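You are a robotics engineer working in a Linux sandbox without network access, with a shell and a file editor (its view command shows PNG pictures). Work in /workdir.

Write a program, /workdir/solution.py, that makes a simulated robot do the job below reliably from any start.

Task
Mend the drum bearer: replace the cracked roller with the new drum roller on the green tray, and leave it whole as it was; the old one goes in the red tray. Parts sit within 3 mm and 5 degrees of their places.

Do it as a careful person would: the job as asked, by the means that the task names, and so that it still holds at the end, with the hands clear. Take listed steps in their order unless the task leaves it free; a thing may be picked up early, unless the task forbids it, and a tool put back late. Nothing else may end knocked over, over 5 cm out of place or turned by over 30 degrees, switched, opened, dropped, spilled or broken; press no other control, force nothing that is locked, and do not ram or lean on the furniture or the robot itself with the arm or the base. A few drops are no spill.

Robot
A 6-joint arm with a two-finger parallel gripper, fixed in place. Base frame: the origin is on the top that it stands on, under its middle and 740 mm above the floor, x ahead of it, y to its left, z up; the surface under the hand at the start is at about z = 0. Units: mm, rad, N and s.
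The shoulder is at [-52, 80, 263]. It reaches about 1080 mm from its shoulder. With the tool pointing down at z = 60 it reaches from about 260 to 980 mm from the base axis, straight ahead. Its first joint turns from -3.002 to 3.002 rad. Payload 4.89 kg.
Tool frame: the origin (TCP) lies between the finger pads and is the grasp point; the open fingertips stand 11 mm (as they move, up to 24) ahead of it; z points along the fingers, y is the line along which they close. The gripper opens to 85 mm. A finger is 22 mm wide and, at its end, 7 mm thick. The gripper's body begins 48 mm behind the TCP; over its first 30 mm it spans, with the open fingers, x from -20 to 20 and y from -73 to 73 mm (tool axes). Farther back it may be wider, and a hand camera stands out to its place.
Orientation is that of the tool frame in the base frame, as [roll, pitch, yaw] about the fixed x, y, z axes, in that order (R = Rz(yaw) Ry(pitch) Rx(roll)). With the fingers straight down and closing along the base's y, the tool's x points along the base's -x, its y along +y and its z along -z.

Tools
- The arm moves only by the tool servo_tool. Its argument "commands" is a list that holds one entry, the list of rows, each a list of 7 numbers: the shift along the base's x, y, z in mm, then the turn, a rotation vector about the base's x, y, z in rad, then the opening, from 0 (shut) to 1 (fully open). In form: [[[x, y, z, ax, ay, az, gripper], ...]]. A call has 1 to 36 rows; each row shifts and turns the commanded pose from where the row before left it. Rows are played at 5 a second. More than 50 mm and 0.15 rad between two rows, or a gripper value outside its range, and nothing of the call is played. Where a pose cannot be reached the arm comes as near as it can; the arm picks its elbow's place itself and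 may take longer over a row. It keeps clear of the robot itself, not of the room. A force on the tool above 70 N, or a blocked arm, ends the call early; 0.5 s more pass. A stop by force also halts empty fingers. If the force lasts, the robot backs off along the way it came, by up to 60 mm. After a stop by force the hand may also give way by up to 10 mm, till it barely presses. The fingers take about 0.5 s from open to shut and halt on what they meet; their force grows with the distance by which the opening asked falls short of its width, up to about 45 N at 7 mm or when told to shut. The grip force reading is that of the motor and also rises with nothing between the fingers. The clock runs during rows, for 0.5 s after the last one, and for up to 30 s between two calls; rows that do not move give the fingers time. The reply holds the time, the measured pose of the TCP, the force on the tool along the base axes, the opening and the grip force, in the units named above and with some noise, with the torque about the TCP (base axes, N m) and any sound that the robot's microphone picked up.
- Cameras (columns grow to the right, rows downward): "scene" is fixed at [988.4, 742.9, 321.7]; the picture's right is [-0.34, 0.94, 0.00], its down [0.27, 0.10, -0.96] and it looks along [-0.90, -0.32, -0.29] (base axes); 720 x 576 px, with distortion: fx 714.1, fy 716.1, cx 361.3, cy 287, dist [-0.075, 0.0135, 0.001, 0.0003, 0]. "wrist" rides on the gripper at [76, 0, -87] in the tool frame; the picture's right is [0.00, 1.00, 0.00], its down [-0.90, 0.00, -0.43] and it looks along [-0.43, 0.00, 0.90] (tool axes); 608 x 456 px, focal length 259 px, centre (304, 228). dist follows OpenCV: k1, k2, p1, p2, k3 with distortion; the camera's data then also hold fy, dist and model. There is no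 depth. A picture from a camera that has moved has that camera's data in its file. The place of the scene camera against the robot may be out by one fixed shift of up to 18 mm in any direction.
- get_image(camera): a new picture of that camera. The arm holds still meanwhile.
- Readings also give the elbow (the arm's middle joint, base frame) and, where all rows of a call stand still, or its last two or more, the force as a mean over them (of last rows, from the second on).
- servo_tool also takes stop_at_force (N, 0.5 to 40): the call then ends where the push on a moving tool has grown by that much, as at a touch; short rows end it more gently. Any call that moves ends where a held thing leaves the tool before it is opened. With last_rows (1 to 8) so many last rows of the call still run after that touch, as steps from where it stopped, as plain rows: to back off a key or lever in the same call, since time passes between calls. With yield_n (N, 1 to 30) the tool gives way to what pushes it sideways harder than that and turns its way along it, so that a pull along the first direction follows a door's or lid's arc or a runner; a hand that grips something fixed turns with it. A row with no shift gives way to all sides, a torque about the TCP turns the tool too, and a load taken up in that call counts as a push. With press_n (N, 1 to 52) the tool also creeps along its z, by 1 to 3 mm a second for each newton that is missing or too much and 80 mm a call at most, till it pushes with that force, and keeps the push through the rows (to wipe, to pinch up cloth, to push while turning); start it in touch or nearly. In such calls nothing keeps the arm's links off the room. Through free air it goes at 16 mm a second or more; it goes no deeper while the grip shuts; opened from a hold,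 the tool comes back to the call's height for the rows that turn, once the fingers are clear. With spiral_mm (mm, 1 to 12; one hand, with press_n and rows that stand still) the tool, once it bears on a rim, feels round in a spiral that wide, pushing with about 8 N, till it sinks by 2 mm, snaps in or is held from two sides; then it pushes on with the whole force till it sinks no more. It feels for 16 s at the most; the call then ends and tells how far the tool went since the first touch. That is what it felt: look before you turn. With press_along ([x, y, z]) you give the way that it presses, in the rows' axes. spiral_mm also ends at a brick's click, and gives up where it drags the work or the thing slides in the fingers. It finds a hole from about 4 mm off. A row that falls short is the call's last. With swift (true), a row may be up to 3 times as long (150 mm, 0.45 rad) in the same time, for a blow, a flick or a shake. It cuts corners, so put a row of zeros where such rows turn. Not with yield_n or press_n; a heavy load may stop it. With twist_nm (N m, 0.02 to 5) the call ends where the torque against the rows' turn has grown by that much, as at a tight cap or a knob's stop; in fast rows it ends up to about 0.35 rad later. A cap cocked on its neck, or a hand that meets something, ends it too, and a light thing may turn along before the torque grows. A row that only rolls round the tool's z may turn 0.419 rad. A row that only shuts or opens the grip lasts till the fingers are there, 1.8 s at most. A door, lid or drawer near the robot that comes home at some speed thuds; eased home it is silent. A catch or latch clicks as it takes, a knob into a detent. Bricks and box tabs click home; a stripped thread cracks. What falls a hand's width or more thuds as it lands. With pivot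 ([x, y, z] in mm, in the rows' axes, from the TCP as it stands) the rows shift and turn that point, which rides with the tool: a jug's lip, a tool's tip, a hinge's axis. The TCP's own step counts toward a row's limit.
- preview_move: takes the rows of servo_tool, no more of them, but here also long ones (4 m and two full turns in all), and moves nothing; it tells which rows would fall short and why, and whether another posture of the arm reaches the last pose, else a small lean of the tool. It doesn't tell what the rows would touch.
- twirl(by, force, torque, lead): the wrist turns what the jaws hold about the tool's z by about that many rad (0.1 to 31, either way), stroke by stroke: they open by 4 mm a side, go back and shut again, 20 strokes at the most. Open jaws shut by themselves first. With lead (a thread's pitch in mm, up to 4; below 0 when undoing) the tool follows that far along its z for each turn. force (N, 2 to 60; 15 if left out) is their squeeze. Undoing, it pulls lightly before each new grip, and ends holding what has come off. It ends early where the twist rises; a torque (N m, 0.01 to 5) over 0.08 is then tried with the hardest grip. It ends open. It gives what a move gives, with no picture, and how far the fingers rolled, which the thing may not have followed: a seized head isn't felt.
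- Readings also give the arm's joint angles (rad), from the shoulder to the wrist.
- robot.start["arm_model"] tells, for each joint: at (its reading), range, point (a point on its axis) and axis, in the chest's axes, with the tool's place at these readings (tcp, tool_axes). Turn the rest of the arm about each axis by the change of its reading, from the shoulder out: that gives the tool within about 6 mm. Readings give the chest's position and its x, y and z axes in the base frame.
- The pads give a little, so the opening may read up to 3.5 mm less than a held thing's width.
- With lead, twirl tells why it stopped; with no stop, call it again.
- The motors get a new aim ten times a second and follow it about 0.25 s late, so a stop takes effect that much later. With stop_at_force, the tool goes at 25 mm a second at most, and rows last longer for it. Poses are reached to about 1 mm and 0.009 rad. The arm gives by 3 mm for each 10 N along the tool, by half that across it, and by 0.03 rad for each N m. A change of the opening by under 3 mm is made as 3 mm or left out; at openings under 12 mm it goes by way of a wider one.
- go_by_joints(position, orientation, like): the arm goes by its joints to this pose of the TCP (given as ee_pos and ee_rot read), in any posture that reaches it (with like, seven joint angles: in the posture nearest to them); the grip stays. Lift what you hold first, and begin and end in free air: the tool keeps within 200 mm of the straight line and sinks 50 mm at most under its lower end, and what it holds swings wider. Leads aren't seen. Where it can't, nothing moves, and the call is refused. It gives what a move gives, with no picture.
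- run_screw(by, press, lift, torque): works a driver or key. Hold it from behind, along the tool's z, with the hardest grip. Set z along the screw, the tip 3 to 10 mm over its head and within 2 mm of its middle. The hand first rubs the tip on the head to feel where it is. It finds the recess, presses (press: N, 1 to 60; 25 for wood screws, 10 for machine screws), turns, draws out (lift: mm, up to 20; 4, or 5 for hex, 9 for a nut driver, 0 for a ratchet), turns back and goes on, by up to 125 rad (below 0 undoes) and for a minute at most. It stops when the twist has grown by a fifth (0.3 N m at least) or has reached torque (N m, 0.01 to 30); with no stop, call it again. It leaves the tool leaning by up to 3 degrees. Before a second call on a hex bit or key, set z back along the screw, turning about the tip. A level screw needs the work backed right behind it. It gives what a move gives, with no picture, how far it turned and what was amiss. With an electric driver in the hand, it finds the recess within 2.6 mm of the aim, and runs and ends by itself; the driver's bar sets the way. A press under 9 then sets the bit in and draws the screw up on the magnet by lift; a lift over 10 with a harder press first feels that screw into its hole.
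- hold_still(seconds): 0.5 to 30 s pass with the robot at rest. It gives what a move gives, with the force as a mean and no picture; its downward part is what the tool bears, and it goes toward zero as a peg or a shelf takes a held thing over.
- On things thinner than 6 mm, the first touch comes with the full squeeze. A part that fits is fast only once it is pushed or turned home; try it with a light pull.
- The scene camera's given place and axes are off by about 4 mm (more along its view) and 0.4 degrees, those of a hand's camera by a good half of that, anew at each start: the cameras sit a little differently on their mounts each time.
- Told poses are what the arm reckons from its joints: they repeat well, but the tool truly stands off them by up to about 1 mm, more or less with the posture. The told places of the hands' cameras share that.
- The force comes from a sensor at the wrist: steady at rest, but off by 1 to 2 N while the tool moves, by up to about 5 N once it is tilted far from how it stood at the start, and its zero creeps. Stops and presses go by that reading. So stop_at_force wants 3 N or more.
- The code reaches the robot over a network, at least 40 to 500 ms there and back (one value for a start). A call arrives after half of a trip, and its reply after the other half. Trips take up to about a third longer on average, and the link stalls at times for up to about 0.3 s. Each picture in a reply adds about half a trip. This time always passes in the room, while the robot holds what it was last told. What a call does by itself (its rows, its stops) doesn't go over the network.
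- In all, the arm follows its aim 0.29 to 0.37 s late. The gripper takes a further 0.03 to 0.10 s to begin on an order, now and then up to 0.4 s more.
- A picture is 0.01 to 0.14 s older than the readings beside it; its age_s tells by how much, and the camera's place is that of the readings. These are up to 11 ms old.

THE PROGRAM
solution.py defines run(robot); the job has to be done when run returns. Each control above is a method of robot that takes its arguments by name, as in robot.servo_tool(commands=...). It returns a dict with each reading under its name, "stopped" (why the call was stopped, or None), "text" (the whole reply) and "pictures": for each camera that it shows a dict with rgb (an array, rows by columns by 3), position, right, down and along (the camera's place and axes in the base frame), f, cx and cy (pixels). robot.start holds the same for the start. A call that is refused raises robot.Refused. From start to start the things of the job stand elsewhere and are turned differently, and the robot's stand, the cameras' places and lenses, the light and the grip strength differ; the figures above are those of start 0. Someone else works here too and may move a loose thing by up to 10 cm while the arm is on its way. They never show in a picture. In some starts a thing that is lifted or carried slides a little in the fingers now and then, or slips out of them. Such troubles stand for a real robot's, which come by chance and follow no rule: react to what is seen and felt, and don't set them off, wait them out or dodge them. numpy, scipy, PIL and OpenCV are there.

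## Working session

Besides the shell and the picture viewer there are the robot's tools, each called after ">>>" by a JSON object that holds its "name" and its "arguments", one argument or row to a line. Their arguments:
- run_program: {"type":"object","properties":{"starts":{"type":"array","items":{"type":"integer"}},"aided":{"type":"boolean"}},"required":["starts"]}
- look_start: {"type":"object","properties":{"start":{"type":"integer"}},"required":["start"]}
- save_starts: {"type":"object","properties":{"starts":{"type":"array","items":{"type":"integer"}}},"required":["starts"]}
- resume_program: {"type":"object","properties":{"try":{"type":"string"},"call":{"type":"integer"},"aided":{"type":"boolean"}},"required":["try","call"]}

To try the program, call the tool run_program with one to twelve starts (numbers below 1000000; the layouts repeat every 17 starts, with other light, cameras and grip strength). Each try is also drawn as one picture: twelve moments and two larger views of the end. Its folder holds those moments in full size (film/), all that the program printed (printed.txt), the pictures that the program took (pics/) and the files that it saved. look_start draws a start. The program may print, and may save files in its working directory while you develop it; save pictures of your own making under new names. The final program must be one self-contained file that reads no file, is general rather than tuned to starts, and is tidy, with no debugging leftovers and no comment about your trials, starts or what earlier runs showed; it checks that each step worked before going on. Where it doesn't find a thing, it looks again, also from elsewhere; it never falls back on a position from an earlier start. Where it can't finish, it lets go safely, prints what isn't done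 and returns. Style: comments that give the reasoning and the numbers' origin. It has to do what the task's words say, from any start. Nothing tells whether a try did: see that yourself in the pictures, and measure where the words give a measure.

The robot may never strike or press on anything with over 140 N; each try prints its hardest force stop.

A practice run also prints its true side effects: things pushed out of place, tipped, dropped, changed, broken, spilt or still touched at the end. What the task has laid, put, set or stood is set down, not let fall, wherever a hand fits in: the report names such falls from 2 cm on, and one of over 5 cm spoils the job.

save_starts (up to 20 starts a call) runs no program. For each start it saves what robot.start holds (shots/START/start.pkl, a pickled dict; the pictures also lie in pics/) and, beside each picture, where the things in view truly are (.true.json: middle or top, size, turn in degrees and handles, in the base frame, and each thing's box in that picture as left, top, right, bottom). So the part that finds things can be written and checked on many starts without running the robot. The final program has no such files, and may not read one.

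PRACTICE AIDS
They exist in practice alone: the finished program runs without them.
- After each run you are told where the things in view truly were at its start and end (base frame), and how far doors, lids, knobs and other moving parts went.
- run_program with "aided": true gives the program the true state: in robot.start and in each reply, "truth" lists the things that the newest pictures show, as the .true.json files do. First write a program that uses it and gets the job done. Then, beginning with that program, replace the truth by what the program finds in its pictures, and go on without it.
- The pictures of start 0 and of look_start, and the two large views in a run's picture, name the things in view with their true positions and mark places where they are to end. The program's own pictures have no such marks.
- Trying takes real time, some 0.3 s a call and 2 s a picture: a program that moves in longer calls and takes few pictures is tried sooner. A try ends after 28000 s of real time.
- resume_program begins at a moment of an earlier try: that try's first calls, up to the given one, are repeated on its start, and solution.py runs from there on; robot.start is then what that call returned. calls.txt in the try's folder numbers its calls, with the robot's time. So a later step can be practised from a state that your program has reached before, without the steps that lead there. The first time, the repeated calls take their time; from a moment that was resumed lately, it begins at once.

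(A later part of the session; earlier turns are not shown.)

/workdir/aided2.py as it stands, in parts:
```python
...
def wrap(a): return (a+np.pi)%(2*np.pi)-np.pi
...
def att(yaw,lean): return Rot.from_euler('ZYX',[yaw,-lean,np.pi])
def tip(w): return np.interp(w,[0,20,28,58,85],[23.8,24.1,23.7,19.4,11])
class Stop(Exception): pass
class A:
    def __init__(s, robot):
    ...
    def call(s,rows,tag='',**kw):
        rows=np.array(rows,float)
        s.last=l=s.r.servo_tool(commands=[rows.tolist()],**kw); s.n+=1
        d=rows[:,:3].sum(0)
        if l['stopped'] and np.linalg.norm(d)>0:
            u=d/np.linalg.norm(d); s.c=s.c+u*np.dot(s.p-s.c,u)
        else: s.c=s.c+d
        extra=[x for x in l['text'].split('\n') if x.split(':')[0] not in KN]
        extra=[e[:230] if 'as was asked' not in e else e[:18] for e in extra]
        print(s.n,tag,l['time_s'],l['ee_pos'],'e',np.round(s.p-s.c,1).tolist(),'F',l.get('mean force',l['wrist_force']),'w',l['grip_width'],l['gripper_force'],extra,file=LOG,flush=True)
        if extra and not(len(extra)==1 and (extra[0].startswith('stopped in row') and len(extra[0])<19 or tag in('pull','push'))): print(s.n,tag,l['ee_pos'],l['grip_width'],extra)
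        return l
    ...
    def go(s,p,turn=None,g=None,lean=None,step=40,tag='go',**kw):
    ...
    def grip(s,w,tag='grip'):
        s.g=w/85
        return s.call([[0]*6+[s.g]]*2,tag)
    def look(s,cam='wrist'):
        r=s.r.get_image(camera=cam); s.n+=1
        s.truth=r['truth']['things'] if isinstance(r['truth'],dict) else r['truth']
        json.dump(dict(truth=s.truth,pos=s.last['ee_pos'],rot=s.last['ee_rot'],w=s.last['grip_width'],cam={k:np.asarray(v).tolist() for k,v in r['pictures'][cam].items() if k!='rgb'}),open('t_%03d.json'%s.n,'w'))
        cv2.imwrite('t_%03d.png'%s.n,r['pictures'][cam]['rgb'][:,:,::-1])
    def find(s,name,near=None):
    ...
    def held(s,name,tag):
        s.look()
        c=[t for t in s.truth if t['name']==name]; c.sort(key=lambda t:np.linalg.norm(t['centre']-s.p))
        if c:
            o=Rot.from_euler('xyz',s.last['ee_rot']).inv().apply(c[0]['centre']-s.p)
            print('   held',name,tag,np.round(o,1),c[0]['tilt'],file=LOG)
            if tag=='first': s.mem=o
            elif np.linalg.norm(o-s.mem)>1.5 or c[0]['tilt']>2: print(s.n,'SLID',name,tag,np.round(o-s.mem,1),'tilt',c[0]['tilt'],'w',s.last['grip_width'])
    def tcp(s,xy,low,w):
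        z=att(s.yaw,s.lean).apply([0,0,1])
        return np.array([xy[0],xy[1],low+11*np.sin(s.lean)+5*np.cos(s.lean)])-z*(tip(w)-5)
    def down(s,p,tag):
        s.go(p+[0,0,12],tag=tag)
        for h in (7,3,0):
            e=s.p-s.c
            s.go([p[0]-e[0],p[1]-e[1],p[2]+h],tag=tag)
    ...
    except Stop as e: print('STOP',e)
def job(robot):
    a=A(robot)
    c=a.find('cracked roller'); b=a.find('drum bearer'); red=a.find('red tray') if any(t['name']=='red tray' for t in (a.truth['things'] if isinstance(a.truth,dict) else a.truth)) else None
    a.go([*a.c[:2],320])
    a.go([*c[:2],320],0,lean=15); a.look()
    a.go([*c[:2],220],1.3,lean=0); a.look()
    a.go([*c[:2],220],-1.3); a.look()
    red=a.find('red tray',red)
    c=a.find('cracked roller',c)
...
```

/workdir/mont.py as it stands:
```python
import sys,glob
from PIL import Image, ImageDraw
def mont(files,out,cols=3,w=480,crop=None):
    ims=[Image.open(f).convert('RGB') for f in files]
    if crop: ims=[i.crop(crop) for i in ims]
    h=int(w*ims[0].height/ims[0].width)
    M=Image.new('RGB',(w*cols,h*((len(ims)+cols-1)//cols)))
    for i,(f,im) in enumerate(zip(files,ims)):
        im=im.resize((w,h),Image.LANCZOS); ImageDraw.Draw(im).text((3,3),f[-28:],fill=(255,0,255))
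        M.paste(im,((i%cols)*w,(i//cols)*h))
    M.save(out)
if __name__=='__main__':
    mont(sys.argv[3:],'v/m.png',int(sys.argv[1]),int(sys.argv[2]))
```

```bash
cd /workdir; grep -m3 'snap\|pop' runs/006_start6/log.txt | cut -c1-130; cat > solution.py <<'EOF'
import numpy as np
def run(robot):
    cur=[np.array(robot.start['ee_pos'])]
    def c(rows,tag,**kw):
        l=robot.servo_tool(commands=[np.array(rows,float).tolist()],**kw); cur[0]=np.array(l['ee_pos'])
        if tag: print(tag,l['time_s'],l['ee_pos'],l.get('mean force',l['wrist_force']),l['grip_width'],l.get('heard',''),(l['stopped'] or '')[:60],[x for x in l['text'].split('\n')[6:] if 'yield' in x or 'gave' in x or 'sank' in x or 'spiral' in x or 'touch' in x])
        return l
    Z=[[0]*7]*2
    home=np.array([139.5,470.4,92.9])
    for off,kw in [((0,0),dict(stop_at_force=15)),((0,0),dict(stop_at_force=15,yield_n=2)),((1.5,0),dict(stop_at_force=15,yield_n=2)),((0,-1.5),dict(stop_at_force=15,yield_n=2)),((0,1.5),dict(stop_at_force=15,yield_n=2)),((-1.5,0),dict(stop_at_force=15,yield_n=2)),((1.5,0),dict(stop_at_force=15))]:
        for k in range(2): c([[*(home+[*off,0]-cur[0]),0,0,0,0]]+Z,'')
        print(off,kw,cur[0])
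        l=c([[0,0,-2,0,0,0,0]]*24,'  on',**kw)
        n=int((93-cur[0][2])/4)
        c([[0,0,4,0,0,0,0]]*n+Z,'')
EOF
```

```text
18 grip 31.0 [409.3, -29.6, 81.6] e [0.0, 0.3, 0.5] F [-0.17, 0.79, 0.04] w 19.6 41.1 ['heard: pop']
20 pull 33.0 [409.0, -29.8, 81.8] e [-0.3, 0.1, -0.3] F [-1.1, -0.41, -0.09] w 19.6 40.9 ['heard: snap']
```

>>> {"name": "resume_program", "arguments": {
  "try": "006_start0",
  "call": 90
}}

```text
start 0: the program ran to its end; ended at 166 s after 28 calls; force stops 0; side effects: bearer roller is still touched; picture: runs/011_start0/film.png
truly, at the start (base frame, mm): drum bearer middle [97.0, 428.0, 32.0], turned 41.0 degrees; drum roller middle [56.0, 392.0, 34.0], turned 41.0 degrees; thrust collar middle [56.0, 392.0, 50.0], turned 41.0 degrees; drum roller middle [-86.0, 268.0, 15.0], turned 53.0 degrees; thrust collar middle [139.0, 464.0, 50.0], turned 41.0 degrees; axle cap middle [56.0, 392.0, 62.0], turned 41.0 degrees; axle cap middle [139.0, 464.0, 62.0], turned 41.0 degrees; cracked roller middle [139.0, 464.0, 34.0], turned 41.0 degrees; bearer scrap top [291.0, 692.0, 4.0], turned 30.0 degrees; red tray middle [291.0, 692.0, 10.0], turned 30.0 degrees; bearer leaflet middle [-165.0, 583.0, 133.0], turned 41.0 degrees
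truly, at the end (base frame, mm): drum bearer middle [97.0, 428.0, 32.0], turned 41.0 degrees; drum roller middle [56.0, 392.0, 34.0], turned 41.0 degrees; thrust collar middle [56.0, 392.0, 50.0], turned 41.0 degrees; drum roller middle [139.0, 464.0, 77.0], turned 14.0 degrees; thrust collar middle [171.0, 357.0, 5.0], turned 41.0 degrees; axle cap middle [56.0, 392.0, 62.0], turned 41.0 degrees; axle cap middle [216.0, 397.0, 7.0], turned 42.0 degrees; cracked roller middle [291.0, 692.0, 15.0], turned 33.0 degrees; bearer scrap top [291.0, 692.0, 4.0], turned 30.0 degrees; red tray middle [291.0, 692.0, 10.0], turned 30.0 degrees; bearer leaflet middle [-165.0, 583.0, 133.0], turned 41.0 degrees; green tray middle [-126.0, 248.0, 7.0], turned 53.0 degrees
(0, 0) {'stop_at_force': 15} [139.6 470.1  92.9]
  on 117.8 [139.4, 470.2, 49.1] [-3.2, -3.6, 12.9] 58.0   []
(0, 0) {'stop_at_force': 15, 'yield_n': 2} [140.4 470.2  92.9]
  on 129.0 [139.8, 470.4, 49.2] [-2.0, -3.9, 11.9] 58.0   []
(1.5, 0) {'stop_at_force': 15, 'yield_n': 2} [141.5 470.4  93.2]
  on 137.3 [140.7, 470.7, 80.5] [-0.6, 0.0, 0.4] 58.0  stopped in row 10: the force on the tool changed by as much  []
(0, -1.5) {'stop_at_force': 15, 'yield_n': 2} [139.2 468.7  92.9]
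  on 144.3 [139.7, 470.1, 80.3] [-1.1, 0.9, -0.4] 58.0  stopped in row 11: the force on the tool changed by as much  []
(0, 1.5) {'stop_at_force': 15, 'yield_n': 2} [139.8 472.7  93.4]
  on 151.1 [139.7, 472.9, 81.4] [-0.9, -0.1, 0.9] 58.0  stopped in row 10: the force on the tool changed by as much  []
(-1.5, 0) {'stop_at_force': 15, 'yield_n': 2} [138.1 470.1  93.5]
  on 157.7 [139.1, 470.8, 80.6] [-0.4, 0.0, 1.0] 58.0  stopped in row 10: the force on the tool changed by as much  []
(1.5, 0) {'stop_at_force': 15} [141.  470.5  93.1]
  on 164.7 [140.4, 471.0, 80.3] [-1.7, 0.0, 0.4] 58.0  stopped in row 11: the force on the tool changed by as much  []
```

```bash
cd /workdir; cat > solution.py <<'EOF'
import numpy as np
KN=['time_s', 'ee_pos', 'ee_rot', 'wrist_force', 'mean force', 'wrist_torque', 'grip_width', 'gripper_force', 'joint angles', 'elbow', "joints allow a turn about the tool's z of", 'chest position', 'chest axes', 'truth', 'pictures']
def run(robot):
    cur=[np.array(robot.start['ee_pos'])]
    def c(rows,tag,**kw):
        l=robot.servo_tool(commands=[np.array(rows,float).tolist()],**kw); cur[0]=np.array(l['ee_pos'])
        if tag: print(tag,l['time_s'],l['ee_pos'],l.get('mean force',l['wrist_force']),[x[:18] if 'as was asked' in x else x for x in l['text'].split('\n') if x.split(':')[0] not in KN])
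        return l
    Z=[[0]*7]*2
    home=np.array([139.5,470.4,92.9])
    for off in [(1.5,0),(0,-1.5),(0,2.5),(-2.5,0),(3,3)]:
        for k in range(2): c([[*(home+[*off,0]-cur[0]),0,0,0,0]]+Z,'')
        print(off,cur[0])
        l=c([[0,0,-2,0,0,0,0]]*24,'  on',stop_at_force=6)
        if cur[0][2]>52:
            c(Z,'  spiral',press_n=8,press_along=[0,0,-1],spiral_mm=3)
            c(Z,'  still')
        n=int((93-cur[0][2])/4)
        if n>0: c([[0,0,4,0,0,0,0]]*n+Z,'')
EOF
```

```text
(no output)
```

>>> {"name": "resume_program", "arguments": {
  "try": "006_start0",
  "call": 90
}}

```text
start 0: the program ran to its end; ended at 184 s after 30 calls; force stops 0; side effects: bearer roller is still touched; picture: runs/012_start0/film.png
truly, at the start (base frame, mm): drum bearer middle [97.0, 428.0, 32.0], turned 41.0 degrees; drum roller middle [56.0, 392.0, 34.0], turned 41.0 degrees; thrust collar middle [56.0, 392.0, 50.0], turned 41.0 degrees; drum roller middle [-86.0, 268.0, 15.0], turned 53.0 degrees; thrust collar middle [139.0, 464.0, 50.0], turned 41.0 degrees; axle cap middle [56.0, 392.0, 62.0], turned 41.0 degrees; axle cap middle [139.0, 464.0, 62.0], turned 41.0 degrees; cracked roller middle [139.0, 464.0, 34.0], turned 41.0 degrees; bearer scrap top [291.0, 692.0, 4.0], turned 30.0 degrees; red tray middle [291.0, 692.0, 10.0], turned 30.0 degrees; bearer leaflet middle [-165.0, 583.0, 133.0], turned 41.0 degrees
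truly, at the end (base frame, mm): drum bearer middle [97.0, 428.0, 32.0], turned 41.0 degrees; drum roller middle [56.0, 392.0, 34.0], turned 41.0 degrees; thrust collar middle [56.0, 392.0, 50.0], turned 41.0 degrees; drum roller middle [140.0, 466.0, 78.0], turned 14.0 degrees; thrust collar middle [171.0, 357.0, 5.0], turned 41.0 degrees; axle cap middle [56.0, 392.0, 62.0], turned 41.0 degrees; axle cap middle [216.0, 397.0, 7.0], turned 42.0 degrees; cracked roller middle [291.0, 692.0, 15.0], turned 33.0 degrees; bearer scrap top [291.0, 692.0, 4.0], turned 30.0 degrees; red tray middle [291.0, 692.0, 10.0], turned 30.0 degrees; bearer leaflet middle [-165.0, 583.0, 133.0], turned 41.0 degrees; green tray middle [-126.0, 248.0, 7.0], turned 53.0 degrees
(1.5, 0) [141.5 470.   93.2]
  on 114.5 [141.5, 470.2, 81.1] [-1.7, -0.1, 0.9] ['stopped in row 8: ']
  spiral 122.3 [140.5, 470.5, 49.3] [-2.37, 0.1, 3.62] ['the tool went since the first touch: [-0.9, 0.3, -31.8]', 'stopped in row 2: it sank and bears again, or is held from two sides; the commanded pose is now the measured one']
  still 123.4 [140.5, 470.5, 49.3] [-0.84, 0.38, -0.25] []
(0, -1.5) [139.6 469.3  92.8]
  on 131.4 [139.3, 469.5, 81.1] [-1.3, 0.1, -0.1] ['stopped in row 9: ']
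  spiral 139.4 [139.6, 470.7, 49.2] [-0.65, 1.27, 3.53] ['the tool went since the first touch: [0.1, 1.0, -32.0]', 'stopped in row 2: it sank and bears again, or is held from two sides; the commanded pose is now the measured one']
  still 140.5 [139.6, 470.7, 49.2] [-0.78, -0.09, 0.15] []
(0, 2.5) [139.9 472.3  92.8]
  on 148.6 [139.8, 472.6, 81.2] [-1.1, -0.3, 0.1] ['stopped in row 9: ']
  spiral 156.3 [140.0, 471.1, 49.1] [-0.79, -1.82, 3.67] ['the tool went since the first touch: [0.2, -1.3, -31.9]', 'stopped in row 2: it sank and bears again, or is held from two sides; the commanded pose is now the measured one']
  still 157.4 [140.0, 471.1, 49.1] [-0.41, -0.49, 0.28] []
(-2.5, 0) [136.5 470.8  92.9]
  on 164.6 [137.0, 471.3, 89.1] [0.7, 0.0, -1.0] ['stopped in row 5: ']
  spiral 168.6 [139.3, 471.6, 80.1] [1.31, -0.71, 4.57] ['the tool went since the first touch: [2.3, 0.6, -8.9]', 'stopped in row 2: it sank and bears again, or is held from two sides; the commanded pose is now the measured one']
  still 169.8 [139.3, 471.6, 80.1] [-0.38, -0.33, 0.23] []
(3, 3) [142.6 473.9  93.1]
  on 175.6 [142.9, 473.1, 89.6] [-0.5, 0.2, 0.9] ['stopped in row 5: ']
  spiral 180.7 [140.5, 471.7, 80.0] [-1.45, -0.44, 5.46] ['the tool went since the first touch: [-2.4, -1.5, -9.7]', 'stopped in row 2: it sank and bears again, or is held from two sides; the commanded pose is now the measured one']
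  still 181.8 [140.5, 471.7, 80.0] [-2.08, -1.19, -1.95] []
```

```bash
cd /workdir; python3 - <<'EOF'
s=open('aided2.py').read()
s=s[:s.index('def job(robot):')]
s=s.replace("class Stop(Exception): pass","class Stop(Exception): pass\nclass Drop(Exception): pass")
s=s.replace("        if l['stopped'] and np.linalg.norm(d)>0:","        if l['stopped'] and 'measured one' in l['stopped']: s.c=s.p\n        elif l['stopped'] and np.linalg.norm(d)>0:")
s=s.replace("or tag in('pull','push'))): print(s.n,tag,l['ee_pos'],l['grip_width'],extra)","or tag in('pull','push'))) and tag!='spiral': print(s.n,tag,l['ee_pos'],l['grip_width'],[e[:60] for e in extra])\n        if l['stopped'] and 'left the tool' in l['stopped']:\n            y,p,_=Rot.from_euler('xyz',l['ee_rot']).as_euler('ZYX'); s.yaw+=wrap(y-s.yaw); s.lean=-p\n            raise Drop()")
s+='''
W={'axle cap':20,'thrust collar':28,'cracked roller':58,'drum roller':58}
H={'axle cap':14,'thrust collar':10,'cracked roller':22,'drum roller':22}
def job(robot):
    a=A(robot)
    c=a.find('cracked roller'); b=a.find('drum bearer')
    a.go([*a.c[:2],320])
    a.go([*c[:2],320],0,lean=15); a.look()
    a.go([*c[:2],220],1.3,lean=0); a.look()
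    a.go([*c[:2],220],-1.3); a.look()
    red=a.find('red tray')
    c=a.find('cracked roller',c)
    a.go([*c[:2],110],-1.3,g=50); a.look()
    a.go([*c[:2],110],1.3); a.look()
    a.go([*c[:2],110],0,lean=25); a.look()
    c=a.find('cracked roller',c); b=a.find('drum bearer',b); o=2*b-c
    u=(red-b)[:2]; u/=np.linalg.norm(u); v=np.array([u[1],-u[0]])
    ax=(c-b)[:2]/55; n=np.array([ax[1],-ax[0]]); n*=np.sign(n@v)
    spots=[c[:2]+100*n+15*ax, c[:2]+100*n-45*ax]
    def axle():
        nonlocal b,c,o
        bb=a.find('drum bearer',b); yw=[np.radians(t['yaw']) for t in a.truth if t['name']=='drum bearer']
        if np.linalg.norm(bb-b)>1.5: b=bb; c=b+[55*np.cos(yw[0]),55*np.sin(yw[0]),2]; o=2*b-c
    def pick(name,p,lean):
        w=W[name]; z=att(0,np.radians(lean)).apply([0,0,1])
        for k in range(3):
            a.go([*a.c[:2],max(a.c[2],110)],g=min(85,w+25),lean=max(lean,np.degrees(a.lean)))
            a.go([*p[:2],110],0,lean=lean); a.look(); q=a.find(name,p)
            a.go(a.tcp(q,q[2]+H[name]/2+12,w)); a.look(); p=a.find(name,q)
            if np.linalg.norm(p-q)<3: break
        a.down(a.tcp(p,p[2]-H[name]/2+(4 if w>50 else 2),w),'down'); a.look(); a.find(name,p)
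        a.grip(w+3)
        if name=='axle cap' and p[2]>60:
            l=a.call([[0,0,dz,0,0,0,g/85] for dz,g in ((.1,17),(.3,14),(1.5,11),(2,8),(2,8),(2,8),(0,8))],'pull'); a.g=0
            print('pull',l.get('heard'),l['wrist_force'],round(a.c[2]-a.p[2],1),l['gripper_force'])
        else:
            a.g=0; a.call([[0]*6+[(w-2)/85],[0]*7,[0]*7],'grip')
        a.held(name,'first')
        a.go([*a.c[:2],a.tcp(c,76+(4 if w>50 else 2),w)[2]],step=15); a.held(name,'up')
    def put(name,q):
        a.go([*q[:2],a.c[2]],0); a.held(name,'over')
        if name=='cracked roller': q=a.find('red tray',q)
        a.go([*q[:2],42]); a.held(name,'down')
        a.go([*q[:2],10],step=2,tag='set',stop_at_force=4); a.grip(min(85,W[name]+20)); a.go([*q[:2],110]); a.look()
    def fit(name,seat):
        w=W[name]; g=(4 if w>50 else 2)
        a.go([*c[:2],a.c[2]],0); a.held(name,'over'); axle()
        a.down(a.tcp(c,67+g,w),'fit'); a.held(name,'above'); z0=a.c[2]
        a.go([*a.c[:2],z0-(67-seat)-3],step=2,tag='on',stop_at_force=6)
        out=[round(67-z0+a.p[2]-seat,1)]
        while out[-1]>3 and len(out)<4:
            a.call([[0]*7]*2,'spiral',press_n=8,press_along=[0,0,-1],spiral_mm=3); out.append(round(67-z0+a.p[2]-seat,1))
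        if name=='axle cap':
            l=a.call([[0,0,-1,0,0,0,0]]*12+[[0]*7]*2,'push'); out+=[l.get('heard'),l['mean force'][2],round(67-z0+a.p[2]-seat,1)]
            a.go([*a.c[:2],a.p[2]])
        print('fit',name,*out); a.look()
        a.grip(min(85,w+20)); a.go([*a.c[:2],110]); a.look()
    def move(name,p,lean,then):
        for k in range(3):
            try:
                pick(name,p,lean); then(); return
            except Drop:
                print('DROP',name); here=a.c.copy(); a.go([*a.c[:2],150],g=85); a.look(); a.look('scene'); a.look()
                T=[t for t in a.truth if t['name']==name and np.linalg.norm(np.array(t['centre'][:2])-o[:2])>5]
                print([(t['centre'],t['tilt']) for t in T])
                if not T or T[0]['tilt']>10: raise Stop('tumbled')
                p=np.array(T[0]['centre'])
    move('axle cap',c+[0,0,28],0,lambda:put('axle cap',spots[0])); axle()
    move('thrust collar',c+[0,0,16],0,lambda:put('thrust collar',spots[1])); axle()
    move('cracked roller',c,0,lambda:put('cracked roller',red))
    a.go([*b[:2],200],1.3,lean=15); a.look()
    T=a.truth
    a.look('scene')
    new=[np.array(t['centre']) for t in T+a.truth if t['name']=='drum roller' and t['centre'][2]<25][-1]
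    a.go(a.c,0,lean=25)
    move('drum roller',new,25,lambda:fit('drum roller',23))
    a.go([*c[:2],120],lean=0)
    move('thrust collar',np.r_[spots[1],5],0,lambda:fit('thrust collar',45))
    move('axle cap',np.r_[spots[0],7],0,lambda:fit('axle cap',55))
    a.go([*a.c[:2],200]); a.look()
'''
open('solution.py','w').write(s); open('aided3.py','w').write(s)
EOF
```

```text
(no output)
```

>>> {"name": "run_program", "arguments": {
  "starts": [3,6,14,2,4,5,7,8,9,10,11,12],
  "aided": true
}}

```text
start 3: the program ran to its end; ended at 196 s after 174 calls; force stops 0; side effects: none; picture: runs/013_start3/film.png
truly, at the start (base frame, mm): drum bearer middle [73.0, 440.0, 32.0], turned 23.0 degrees; drum roller middle [23.0, 418.0, 34.0], turned 23.0 degrees; thrust collar middle [23.0, 418.0, 50.0], turned 23.0 degrees; drum roller middle [-116.0, 241.0, 15.0], turned 55.0 degrees; thrust collar middle [124.0, 461.0, 50.0], turned 23.0 degrees; axle cap middle [23.0, 418.0, 62.0], turned 23.0 degrees; axle cap middle [124.0, 461.0, 62.0], turned 23.0 degrees; cracked roller middle [124.0, 461.0, 34.0], turned 23.0 degrees; bearer scrap top [283.0, 656.0, 4.0], turned 47.0 degrees; red tray middle [283.0, 656.0, 10.0], turned 47.0 degrees
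truly, at the end (base frame, mm): drum bearer middle [73.0, 440.0, 32.0], turned 23.0 degrees; drum roller middle [23.0, 418.0, 34.0], turned 23.0 degrees; thrust collar middle [23.0, 418.0, 50.0], turned 23.0 degrees; drum roller middle [124.0, 461.0, 34.0], turned 26.0 degrees; thrust collar middle [124.0, 461.0, 50.0], turned 35.0 degrees; axle cap middle [23.0, 418.0, 62.0], turned 23.0 degrees; axle cap middle [124.0, 461.0, 62.0], turned 20.0 degrees; cracked roller middle [282.0, 656.0, 15.0], turned 12.0 degrees; bearer scrap top [283.0, 656.0, 4.0], turned 47.0 degrees; bearer leaflet middle [-119.0, 615.0, 133.0], turned 42.0 degrees; red tray middle [283.0, 656.0, 10.0], turned 47.0 degrees; green tray middle [-155.0, 219.0, 7.0], turned 55.0 degrees
pull pop [-0.1, 0.5, -0.5] -0.1 38.1
fit drum roller 31.7 -0.0
fit thrust collar 9.7 -0.1
fit axle cap 1.5 snap 26.97 -0.7

start 6: the program ran to its end; ended at 50 s after 35 calls; force stops 0; side effects: bearer cap is still touched; picture: runs/013_start6/film.png
truly, at the start (base frame, mm): drum bearer middle [400.0, 24.0, 32.0], turned -79.0 degrees; drum roller middle [389.0, 78.0, 34.0], turned -79.0 degrees; thrust collar middle [389.0, 78.0, 50.0], turned -79.0 degrees; drum roller middle [195.0, 169.0, 15.0], turned -36.0 degrees; thrust collar middle [410.0, -30.0, 50.0], turned -79.0 degrees; axle cap middle [389.0, 78.0, 62.0], turned -79.0 degrees; axle cap middle [410.0, -30.0, 62.0], turned -79.0 degrees; cracked roller middle [410.0, -30.0, 34.0], turned -79.0 degrees; bearer scrap top [626.0, -216.0, 4.0], turned -55.0 degrees; red tray middle [626.0, -216.0, 10.0], turned -55.0 degrees; bearer leaflet middle [596.0, 172.0, 133.0], turned -43.0 degrees
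truly, at the end (base frame, mm): drum bearer middle [400.0, 24.0, 32.0], turned -79.0 degrees; drum roller middle [389.0, 78.0, 34.0], turned -79.0 degrees; thrust collar middle [389.0, 78.0, 50.0], turned -79.0 degrees; drum roller middle [195.0, 169.0, 15.0], turned -36.0 degrees; thrust collar middle [410.0, -30.0, 50.0], turned -79.0 degrees; axle cap middle [389.0, 78.0, 62.0], turned -79.0 degrees; axle cap middle [318.0, -61.0, 83.0], turned -87.0 degrees; cracked roller middle [410.0, -30.0, 34.0], turned -79.0 degrees; bearer scrap top [626.0, -216.0, 4.0], turned -55.0 degrees; green tray middle [174.0, 209.0, 7.0], turned -36.0 degrees; bearer leaflet middle [596.0, 172.0, 133.0], turned -43.0 degrees; red tray middle [626.0, -216.0, 10.0], turned -55.0 degrees
pull pop [-0.2, 0.5, -0.6] 0.2 31.7
31 go [317.3, -61.5, 101.6] 19.6 ['out of reach, approached as far as the arm can: row 1 (row 1']
STOP go

start 14: the program ran to its end; ended at 136 s after 106 calls; force stops 0; side effects: none; picture: runs/013_start14/film.png
truly, at the start (base frame, mm): drum bearer middle [324.0, -271.0, 32.0], turned -103.0 degrees; drum roller middle [337.0, -217.0, 34.0], turned -103.0 degrees; thrust collar middle [337.0, -217.0, 50.0], turned -103.0 degrees; drum roller middle [268.0, -10.0, 15.0], turned -94.0 degrees; thrust collar middle [311.0, -324.0, 50.0], turned -103.0 degrees; axle cap middle [337.0, -217.0, 62.0], turned -103.0 degrees; axle cap middle [311.0, -324.0, 62.0], turned -103.0 degrees; cracked roller middle [311.0, -324.0, 34.0], turned -103.0 degrees; bearer scrap top [258.0, -576.0, 4.0], turned -112.0 degrees; red tray middle [258.0, -576.0, 10.0], turned -112.0 degrees
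truly, at the end (base frame, mm): drum bearer middle [324.0, -271.0, 32.0], turned -103.0 degrees; drum roller middle [337.0, -217.0, 34.0], turned -103.0 degrees; thrust collar middle [337.0, -217.0, 50.0], turned -103.0 degrees; drum roller middle [285.0, -164.0, 29.0], turned -101.0 degrees; thrust collar middle [226.0, -257.0, 5.0], turned -108.0 degrees; axle cap middle [337.0, -217.0, 62.0], turned -103.0 degrees; axle cap middle [211.0, -315.0, 7.0], turned -116.0 degrees; cracked roller middle [259.0, -578.0, 15.0], turned -122.0 degrees; bearer scrap top [258.0, -576.0, 4.0], turned -112.0 degrees; bearer leaflet middle [538.0, -313.0, 133.0], turned -90.0 degrees; red tray middle [258.0, -576.0, 10.0], turned -112.0 degrees; green tray middle [291.0, 28.0, 7.0], turned -94.0 degrees
pull pop [0.1, 0.4, 0.1] -0.1 30.0
102 go [309.0, -302.2, 102.0] 0.0 ['stopped in row 8: the held thing left the tool; the commande']
DROP drum roller
[([285.0, -164.0, 29.0], 90)]
STOP tumbled

start 2: the program ran to its end; ended at 228 s after 174 calls; force stops 0; side effects: none; picture: runs/013_start2/film.png
truly, at the start (base frame, mm): drum bearer middle [483.0, -348.0, 32.0], turned 46.0 degrees; drum roller middle [444.0, -388.0, 34.0], turned 46.0 degrees; thrust collar middle [444.0, -388.0, 50.0], turned 46.0 degrees; drum roller middle [258.0, -239.0, 15.0], turned 0.0 degrees; thrust collar middle [521.0, -309.0, 50.0], turned 46.0 degrees; axle cap middle [444.0, -388.0, 62.0], turned 46.0 degrees; axle cap middle [521.0, -309.0, 62.0], turned 46.0 degrees; cracked roller middle [521.0, -309.0, 34.0], turned 46.0 degrees; bearer scrap top [773.0, -221.0, 4.0], turned 0.0 degrees; green tray middle [218.0, -219.0, 7.0], turned 0.0 degrees; bearer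 leaflet middle [494.0, 40.0, 133.0], turned 1.0 degrees; red tray middle [773.0, -221.0, 10.0], turned 0.0 degrees
truly, at the end (base frame, mm): drum bearer middle [483.0, -348.0, 32.0], turned 46.0 degrees; drum roller middle [445.0, -388.0, 34.0], turned 46.0 degrees; thrust collar middle [445.0, -388.0, 50.0], turned 46.0 degrees; drum roller middle [521.0, -308.0, 34.0], turned 17.0 degrees; thrust collar middle [521.0, -309.0, 50.0], turned 47.0 degrees; axle cap middle [445.0, -388.0, 62.0], turned 46.0 degrees; axle cap middle [521.0, -308.0, 62.0], turned 43.0 degrees; cracked roller middle [773.0, -220.0, 15.0], turned 62.0 degrees; bearer scrap top [773.0, -221.0, 4.0], turned 0.0 degrees; red tray middle [773.0, -221.0, 10.0], turned 0.0 degrees; bearer leaflet middle [494.0, 40.0, 133.0], turned 1.0 degrees; green tray middle [218.0, -219.0, 7.0], turned 0.0 degrees
pull pop [0.4, 0.4, -0.6] 0.4 45.1
30 SLID axle cap over [ 1.  -0.1  1.1] tilt 0 w 19.6
51 SLID thrust collar up [ 0.8 -0.3  1. ] tilt 3 w 28.0
53 SLID thrust collar over [0.5 0.4 0.3] tilt 3 w 27.6
55 SLID thrust collar down [0.6 0.1 0.7] tilt 3 w 27.6
fit drum roller 30.2 -1.2
fit thrust collar -0.5
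fit axle cap 7.6 2.5 snap 28.35 0.6

start 4: the program ran to its end; ended at 203 s after 174 calls; force stops 0; side effects: none; picture: runs/013_start4/film.png
truly, at the start (base frame, mm): drum bearer middle [189.0, 464.0, 32.0], turned 58.0 degrees; drum roller middle [160.0, 417.0, 34.0], turned 58.0 degrees; thrust collar middle [160.0, 417.0, 50.0], turned 58.0 degrees; thrust collar middle [219.0, 510.0, 50.0], turned 58.0 degrees; axle cap middle [160.0, 417.0, 62.0], turned 58.0 degrees; axle cap middle [219.0, 510.0, 62.0], turned 58.0 degrees; cracked roller middle [219.0, 510.0, 34.0], turned 58.0 degrees; bearer scrap top [345.0, 732.0, 4.0], turned 38.0 degrees; red tray middle [345.0, 732.0, 10.0], turned 38.0 degrees
truly, at the end (base frame, mm): drum bearer middle [190.0, 463.0, 32.0], turned 57.0 degrees; drum roller middle [160.0, 417.0, 34.0], turned 57.0 degrees; thrust collar middle [160.0, 417.0, 50.0], turned 57.0 degrees; drum roller middle [220.0, 510.0, 34.0], turned 12.0 degrees; thrust collar middle [219.0, 510.0, 50.0], turned 58.0 degrees; axle cap middle [160.0, 417.0, 62.0], turned 57.0 degrees; axle cap middle [220.0, 509.0, 62.0], turned 57.0 degrees; cracked roller middle [346.0, 732.0, 15.0], turned 54.0 degrees; bearer scrap top [345.0, 733.0, 4.0], turned 38.0 degrees; red tray middle [345.0, 733.0, 10.0], turned 38.0 degrees; bearer leaflet middle [-60.0, 701.0, 133.0], turned 48.0 degrees; green tray middle [-106.0, 314.0, 7.0], turned 49.0 degrees
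pull pop [-0.3, 0.2, -0.2] -0.3 28.1
fit drum roller 0.5
fit thrust collar 9.8 0.4
fit axle cap 7.1 1.5 snap 27.55 -0.4

start 5: the program ran to its end; ended at 224 s after 174 calls; force stops 0; side effects: none; picture: runs/013_start5/film.png
truly, at the start (base frame, mm): drum bearer middle [70.0, 448.0, 32.0], turned 53.0 degrees; drum roller middle [37.0, 404.0, 34.0], turned 53.0 degrees; thrust collar middle [37.0, 404.0, 50.0], turned 53.0 degrees; drum roller middle [-115.0, 251.0, 15.0], turned 43.0 degrees; thrust collar middle [103.0, 492.0, 50.0], turned 53.0 degrees; axle cap middle [37.0, 404.0, 62.0], turned 53.0 degrees; axle cap middle [103.0, 492.0, 62.0], turned 53.0 degrees; cracked roller middle [103.0, 492.0, 34.0], turned 53.0 degrees; bearer scrap top [298.0, 660.0, 4.0], turned 61.0 degrees; red tray middle [298.0, 660.0, 10.0], turned 61.0 degrees
truly, at the end (base frame, mm): drum bearer middle [70.0, 448.0, 32.0], turned 53.0 degrees; drum roller middle [37.0, 404.0, 34.0], turned 53.0 degrees; thrust collar middle [37.0, 404.0, 50.0], turned 53.0 degrees; drum roller middle [104.0, 492.0, 34.0], turned 4.0 degrees; thrust collar middle [103.0, 491.0, 50.0], turned 53.0 degrees; axle cap middle [37.0, 404.0, 62.0], turned 53.0 degrees; axle cap middle [103.0, 492.0, 62.0], turned 56.0 degrees; cracked roller middle [299.0, 660.0, 15.0], turned 38.0 degrees; bearer scrap top [298.0, 660.0, 4.0], turned 61.0 degrees; bearer leaflet middle [-79.0, 678.0, 133.0], turned 49.0 degrees; red tray middle [298.0, 660.0, 10.0], turned 61.0 degrees; green tray middle [-158.0, 239.0, 7.0], turned 43.0 degrees
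pull pop [0.1, 0.3, -0.3] 0.0 38.6
fit drum roller 31.0 0.3
fit thrust collar -0.1
fit axle cap 8.4 1.4 snap 26.02 -1.5

start 7: the program ran to its end; ended at 255 s after 174 calls; force stops 0; side effects: none; picture: runs/013_start7/film.png
truly, at the start (base frame, mm): drum bearer middle [194.0, 449.0, 32.0], turned 84.0 degrees; drum roller middle [188.0, 394.0, 34.0], turned 84.0 degrees; thrust collar middle [188.0, 394.0, 50.0], turned 84.0 degrees; drum roller middle [-38.0, 346.0, 15.0], turned 50.0 degrees; thrust collar middle [199.0, 504.0, 50.0], turned 84.0 degrees; axle cap middle [188.0, 394.0, 62.0], turned 84.0 degrees; axle cap middle [199.0, 504.0, 62.0], turned 84.0 degrees; cracked roller middle [199.0, 504.0, 34.0], turned 84.0 degrees; bearer scrap top [345.0, 711.0, 4.0], turned 58.0 degrees; green tray middle [-78.0, 328.0, 7.0], turned 50.0 degrees; bearer leaflet middle [-81.0, 694.0, 133.0], turned 45.0 degrees
truly, at the end (base frame, mm): drum bearer middle [193.0, 449.0, 32.0], turned 84.0 degrees; drum roller middle [188.0, 394.0, 34.0], turned 84.0 degrees; thrust collar middle [188.0, 394.0, 50.0], turned 84.0 degrees; drum roller middle [199.0, 504.0, 34.0], turned 70.0 degrees; thrust collar middle [199.0, 504.0, 50.0], turned 92.0 degrees; axle cap middle [188.0, 394.0, 62.0], turned 84.0 degrees; axle cap middle [199.0, 504.0, 62.0], turned 86.0 degrees; cracked roller middle [345.0, 713.0, 15.0], turned 78.0 degrees; bearer scrap top [345.0, 711.0, 4.0], turned 58.0 degrees; red tray middle [345.0, 711.0, 10.0], turned 58.0 degrees; bearer leaflet middle [-81.0, 694.0, 133.0], turned 45.0 degrees; green tray middle [-79.0, 328.0, 7.0], turned 50.0 degrees
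pull pop [0.0, 0.0, -0.9] 0.1 38.5
fit drum roller 32.3 0.5
fit thrust collar 9.2 -1.6
fit axle cap 1.6 snap 27.32 -0.7

start 8: the program ran to its end; ended at 233 s after 173 calls; force stops 0; side effects: none; picture: runs/013_start8/film.png
truly, at the start (base frame, mm): drum bearer middle [98.0, 444.0, 32.0], turned 88.0 degrees; drum roller middle [97.0, 389.0, 34.0], turned 88.0 degrees; thrust collar middle [97.0, 389.0, 50.0], turned 88.0 degrees; drum roller middle [-118.0, 259.0, 15.0], turned 50.0 degrees; thrust collar middle [100.0, 499.0, 50.0], turned 88.0 degrees; axle cap middle [97.0, 389.0, 62.0], turned 88.0 degrees; axle cap middle [100.0, 499.0, 62.0], turned 88.0 degrees; cracked roller middle [100.0, 499.0, 34.0], turned 88.0 degrees; bearer scrap top [274.0, 653.0, 4.0], turned 42.0 degrees; red tray middle [274.0, 653.0, 10.0], turned 42.0 degrees; bearer leaflet middle [-54.0, 716.0, 133.0], turned 45.0 degrees
truly, at the end (base frame, mm): drum bearer middle [98.0, 444.0, 32.0], turned 88.0 degrees; drum roller middle [97.0, 389.0, 34.0], turned 88.0 degrees; thrust collar middle [97.0, 389.0, 50.0], turned 88.0 degrees; drum roller middle [100.0, 499.0, 34.0], turned 10.0 degrees; thrust collar middle [100.0, 499.0, 50.0], turned 88.0 degrees; axle cap middle [97.0, 389.0, 62.0], turned 88.0 degrees; axle cap middle [100.0, 499.0, 62.0], turned 90.0 degrees; cracked roller middle [277.0, 654.0, 15.0], turned 75.0 degrees; bearer scrap top [278.0, 655.0, 4.0], turned 44.0 degrees; bearer leaflet middle [-54.0, 716.0, 133.0], turned 45.0 degrees; red tray middle [278.0, 655.0, 10.0], turned 44.0 degrees; green tray middle [-159.0, 242.0, 7.0], turned 50.0 degrees
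pull pop [-0.3, -0.3, -0.7] -0.3 41.5
fit drum roller 31.6 -0.0
fit thrust collar -0.2
fit axle cap 1.6 snap 27.57 -0.8

start 9: the program ran to its end; ended at 205 s after 179 calls; force stops 0; side effects: none; picture: runs/013_start9/film.png
truly, at the start (base frame, mm): drum bearer middle [130.0, 388.0, 32.0], turned -15.0 degrees; drum roller middle [77.0, 402.0, 34.0], turned -15.0 degrees; thrust collar middle [77.0, 402.0, 50.0], turned -15.0 degrees; drum roller middle [-92.0, 271.0, 15.0], turned 60.0 degrees; thrust collar middle [183.0, 373.0, 50.0], turned -15.0 degrees; axle cap middle [77.0, 402.0, 62.0], turned -15.0 degrees; axle cap middle [183.0, 373.0, 62.0], turned -15.0 degrees; cracked roller middle [183.0, 373.0, 34.0], turned -15.0 degrees; bearer scrap top [279.0, 654.0, 4.0], turned 56.0 degrees; bearer leaflet middle [-77.0, 664.0, 133.0], turned 46.0 degrees; red tray middle [279.0, 654.0, 10.0], turned 56.0 degrees
truly, at the end (base frame, mm): drum bearer middle [130.0, 387.0, 32.0], turned -16.0 degrees; drum roller middle [77.0, 402.0, 34.0], turned -16.0 degrees; thrust collar middle [77.0, 402.0, 50.0], turned -16.0 degrees; drum roller middle [183.0, 371.0, 34.0], turned 6.0 degrees; thrust collar middle [183.0, 372.0, 50.0], turned -15.0 degrees; axle cap middle [77.0, 402.0, 62.0], turned -16.0 degrees; axle cap middle [183.0, 372.0, 62.0], turned -13.0 degrees; cracked roller middle [279.0, 654.0, 15.0], turned -16.0 degrees; bearer scrap top [279.0, 654.0, 4.0], turned 56.0 degrees; red tray middle [279.0, 654.0, 10.0], turned 56.0 degrees; green tray middle [-130.0, 246.0, 7.0], turned 60.0 degrees; bearer leaflet middle [-77.0, 664.0, 133.0], turned 46.0 degrees
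pull pop [0.5, -0.1, -0.1] 0.5 36.8
91 MOVED drum roller [-92. 271.  15.] [-146.  303.   15.]
fit drum roller -0.3
fit thrust collar 9.9 0.6
fit axle cap 6.6 -0.2 None 30.23 -2.1

start 10: the program ran to its end; ended at 198 s after 172 calls; force stops 0; side effects: none; picture: runs/013_start10/film.png
truly, at the start (base frame, mm): drum bearer middle [205.0, 458.0, 32.0], turned 21.0 degrees; drum roller middle [154.0, 438.0, 34.0], turned 21.0 degrees; thrust collar middle [154.0, 438.0, 50.0], turned 21.0 degrees; drum roller middle [-23.0, 333.0, 15.0], turned 62.0 degrees; thrust collar middle [256.0, 478.0, 50.0], turned 21.0 degrees; axle cap middle [154.0, 438.0, 62.0], turned 21.0 degrees; axle cap middle [256.0, 478.0, 62.0], turned 21.0 degrees; cracked roller middle [256.0, 478.0, 34.0], turned 21.0 degrees; bearer scrap top [290.0, 779.0, 4.0], turned 39.0 degrees; bearer leaflet middle [-104.0, 646.0, 133.0], turned 48.0 degrees; green tray middle [-59.0, 307.0, 7.0], turned 62.0 degrees; red tray middle [290.0, 779.0, 10.0], turned 39.0 degrees
truly, at the end (base frame, mm): drum bearer middle [205.0, 458.0, 32.0], turned 21.0 degrees; drum roller middle [154.0, 438.0, 34.0], turned 21.0 degrees; thrust collar middle [154.0, 438.0, 50.0], turned 21.0 degrees; drum roller middle [256.0, 478.0, 34.0], turned 26.0 degrees; thrust collar middle [256.0, 478.0, 50.0], turned 26.0 degrees; axle cap middle [154.0, 438.0, 62.0], turned 21.0 degrees; axle cap middle [256.0, 478.0, 62.0], turned 21.0 degrees; cracked roller middle [291.0, 780.0, 15.0], turned 27.0 degrees; bearer scrap top [290.0, 779.0, 4.0], turned 39.0 degrees; red tray middle [290.0, 779.0, 10.0], turned 39.0 degrees; bearer leaflet middle [-104.0, 646.0, 133.0], turned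 48.0 degrees; green tray middle [-59.0, 307.0, 7.0], turned 62.0 degrees
pull pop [-0.1, 0.0, 0.1] -0.1 47.6
fit drum roller -0.1
fit thrust collar 0.0
fit axle cap 1.5 snap 27.47 -0.2

start 11: the program ran to its end; ended at 215 s after 174 calls; force stops 0; side effects: none; picture: runs/013_start11/film.png
truly, at the start (base frame, mm): drum bearer middle [110.0, 436.0, 32.0], turned 48.0 degrees; drum roller middle [73.0, 395.0, 34.0], turned 48.0 degrees; thrust collar middle [73.0, 395.0, 50.0], turned 48.0 degrees; drum roller middle [-95.0, 272.0, 15.0], turned 62.0 degrees; thrust collar middle [147.0, 476.0, 50.0], turned 48.0 degrees; axle cap middle [73.0, 395.0, 62.0], turned 48.0 degrees; axle cap middle [147.0, 476.0, 62.0], turned 48.0 degrees; cracked roller middle [147.0, 476.0, 34.0], turned 48.0 degrees; bearer scrap top [290.0, 675.0, 4.0], turned 41.0 degrees; red tray middle [290.0, 675.0, 10.0], turned 41.0 degrees; bearer leaflet middle [-133.0, 635.0, 133.0], turned 47.0 degrees
truly, at the end (base frame, mm): drum bearer middle [111.0, 435.0, 32.0], turned 47.0 degrees; drum roller middle [74.0, 395.0, 34.0], turned 47.0 degrees; thrust collar middle [73.0, 395.0, 50.0], turned 47.0 degrees; drum roller middle [148.0, 475.0, 34.0], turned 22.0 degrees; thrust collar middle [148.0, 475.0, 50.0], turned 36.0 degrees; axle cap middle [73.0, 395.0, 62.0], turned 47.0 degrees; axle cap middle [148.0, 476.0, 62.0], turned 52.0 degrees; cracked roller middle [290.0, 674.0, 15.0], turned 39.0 degrees; bearer scrap top [290.0, 675.0, 4.0], turned 41.0 degrees; red tray middle [290.0, 675.0, 10.0], turned 41.0 degrees; bearer leaflet middle [-133.0, 635.0, 133.0], turned 47.0 degrees; green tray middle [-132.0, 246.0, 7.0], turned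 62.0 degrees
pull pop [-0.4, 0.5, -0.1] -0.2 36.9
fit drum roller 30.9 -0.0
fit thrust collar 9.9 -0.8
fit axle cap 1.4 snap 26.22 -0.5

start 12: the program ran to its end; ended at 194 s after 174 calls; force stops 0; side effects: none; picture: runs/013_start12/film.png
truly, at the start (base frame, mm): drum bearer middle [197.0, 467.0, 32.0], turned 68.0 degrees; drum roller middle [177.0, 416.0, 34.0], turned 68.0 degrees; thrust collar middle [177.0, 416.0, 50.0], turned 68.0 degrees; drum roller middle [-26.0, 345.0, 15.0], turned 54.0 degrees; thrust collar middle [218.0, 518.0, 50.0], turned 68.0 degrees; axle cap middle [177.0, 416.0, 62.0], turned 68.0 degrees; axle cap middle [218.0, 518.0, 62.0], turned 68.0 degrees; cracked roller middle [218.0, 518.0, 34.0], turned 68.0 degrees; bearer scrap top [353.0, 753.0, 4.0], turned 49.0 degrees; bearer leaflet middle [-29.0, 704.0, 133.0], turned 45.0 degrees; red tray middle [353.0, 753.0, 10.0], turned 49.0 degrees
truly, at the end (base frame, mm): drum bearer middle [197.0, 467.0, 32.0], turned 68.0 degrees; drum roller middle [177.0, 416.0, 34.0], turned 68.0 degrees; thrust collar middle [177.0, 416.0, 50.0], turned 68.0 degrees; drum roller middle [219.0, 518.0, 34.0], turned 19.0 degrees; thrust collar middle [218.0, 518.0, 50.0], turned 64.0 degrees; axle cap middle [177.0, 416.0, 62.0], turned 68.0 degrees; axle cap middle [218.0, 518.0, 62.0], turned 65.0 degrees; cracked roller middle [354.0, 753.0, 15.0], turned 59.0 degrees; bearer scrap top [353.0, 754.0, 4.0], turned 49.0 degrees; bearer leaflet middle [-29.0, 704.0, 133.0], turned 45.0 degrees; red tray middle [353.0, 754.0, 10.0], turned 49.0 degrees; green tray middle [-66.0, 325.0, 7.0], turned 53.0 degrees
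pull pop [0.3, -0.3, -0.4] -0.3 31.9
fit drum roller 31.8 -0.3
fit thrust collar 9.1 -0.2
fit axle cap 1.5 snap 26.78 -0.6
```

```bash
cd /workdir
cat > data.py <<'EOF'
import json,glob,cv2,numpy as np
def load(f):
    j=json.load(open(f[:-4]+'.json')); pic=dict(j['cam']); pic['rgb']=cv2.imread(f[:-4]+'.png')[:,:,::-1].copy()
    for k in ('position','right','down','along'): pic[k]=np.array(pic[k])
    j['pic']=pic; return j
def files(run): return sorted(glob.glob(f'runs/{run}/t_*.png'))
EOF
python3 - <<'EOF'
from data import *
from PIL import Image
def ortho(j,c,z,half=35,s=6):
    p=j['pic']; g=np.arange(-half,half,1/s)
    X,Y=np.meshgrid(c[0]+g,c[1]-g); P=np.stack([X,Y,np.full_like(X,z)],-1)-p['position']
    d=P@p['along']; return cv2.remap(p['rgb'],(P@p['right']/d*p['f']+p['cx']).astype('f4'),(P@p['down']/d*p['f']+p['cy']).astype('f4'),cv2.INTER_CUBIC)
fs=files('013_start14'); print([f[-7:-4] for f in fs])
M=Image.new('RGB',(1260,740))
j=load(fs[-1]); M.paste(Image.fromarray(j['pic']['rgb']).resize((420,315)),(0,0))
j=load(fs[-2]); M.paste(Image.fromarray(j['pic']['rgb']).resize((420,315)),(420,0))
j=load(fs[-4]); M.paste(Image.fromarray(j['pic']['rgb']).resize((420,315)),(840,0))
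j=load(fs[-7]); c=[t['centre'] for t in j['truth'] if t['name']=='drum roller' and t['centre'][2]<20][0]; M.paste(Image.fromarray(ortho(j,c,26)),(0,320))
j=load(files('013_start10')[5]); c=[t['centre'] for t in j['truth'] if t['name']=='cracked roller'][0]; M.paste(Image.fromarray(ortho(j,c,45)),(420,320))
M.paste(Image.fromarray(ortho(j,c,69)),(840,320))
M.save('v/a.png')
EOF
```

```text
['003', '005', '007', '009', '011', '013', '016', '018', '023', '026', '028', '030', '032', '036', '039', '041', '046', '049', '051', '053', '055', '059', '062', '064', '069', '072', '074', '076', '078', '082', '084', '085', '089', '091', '096', '099', '101', '104', '105', '106']
```

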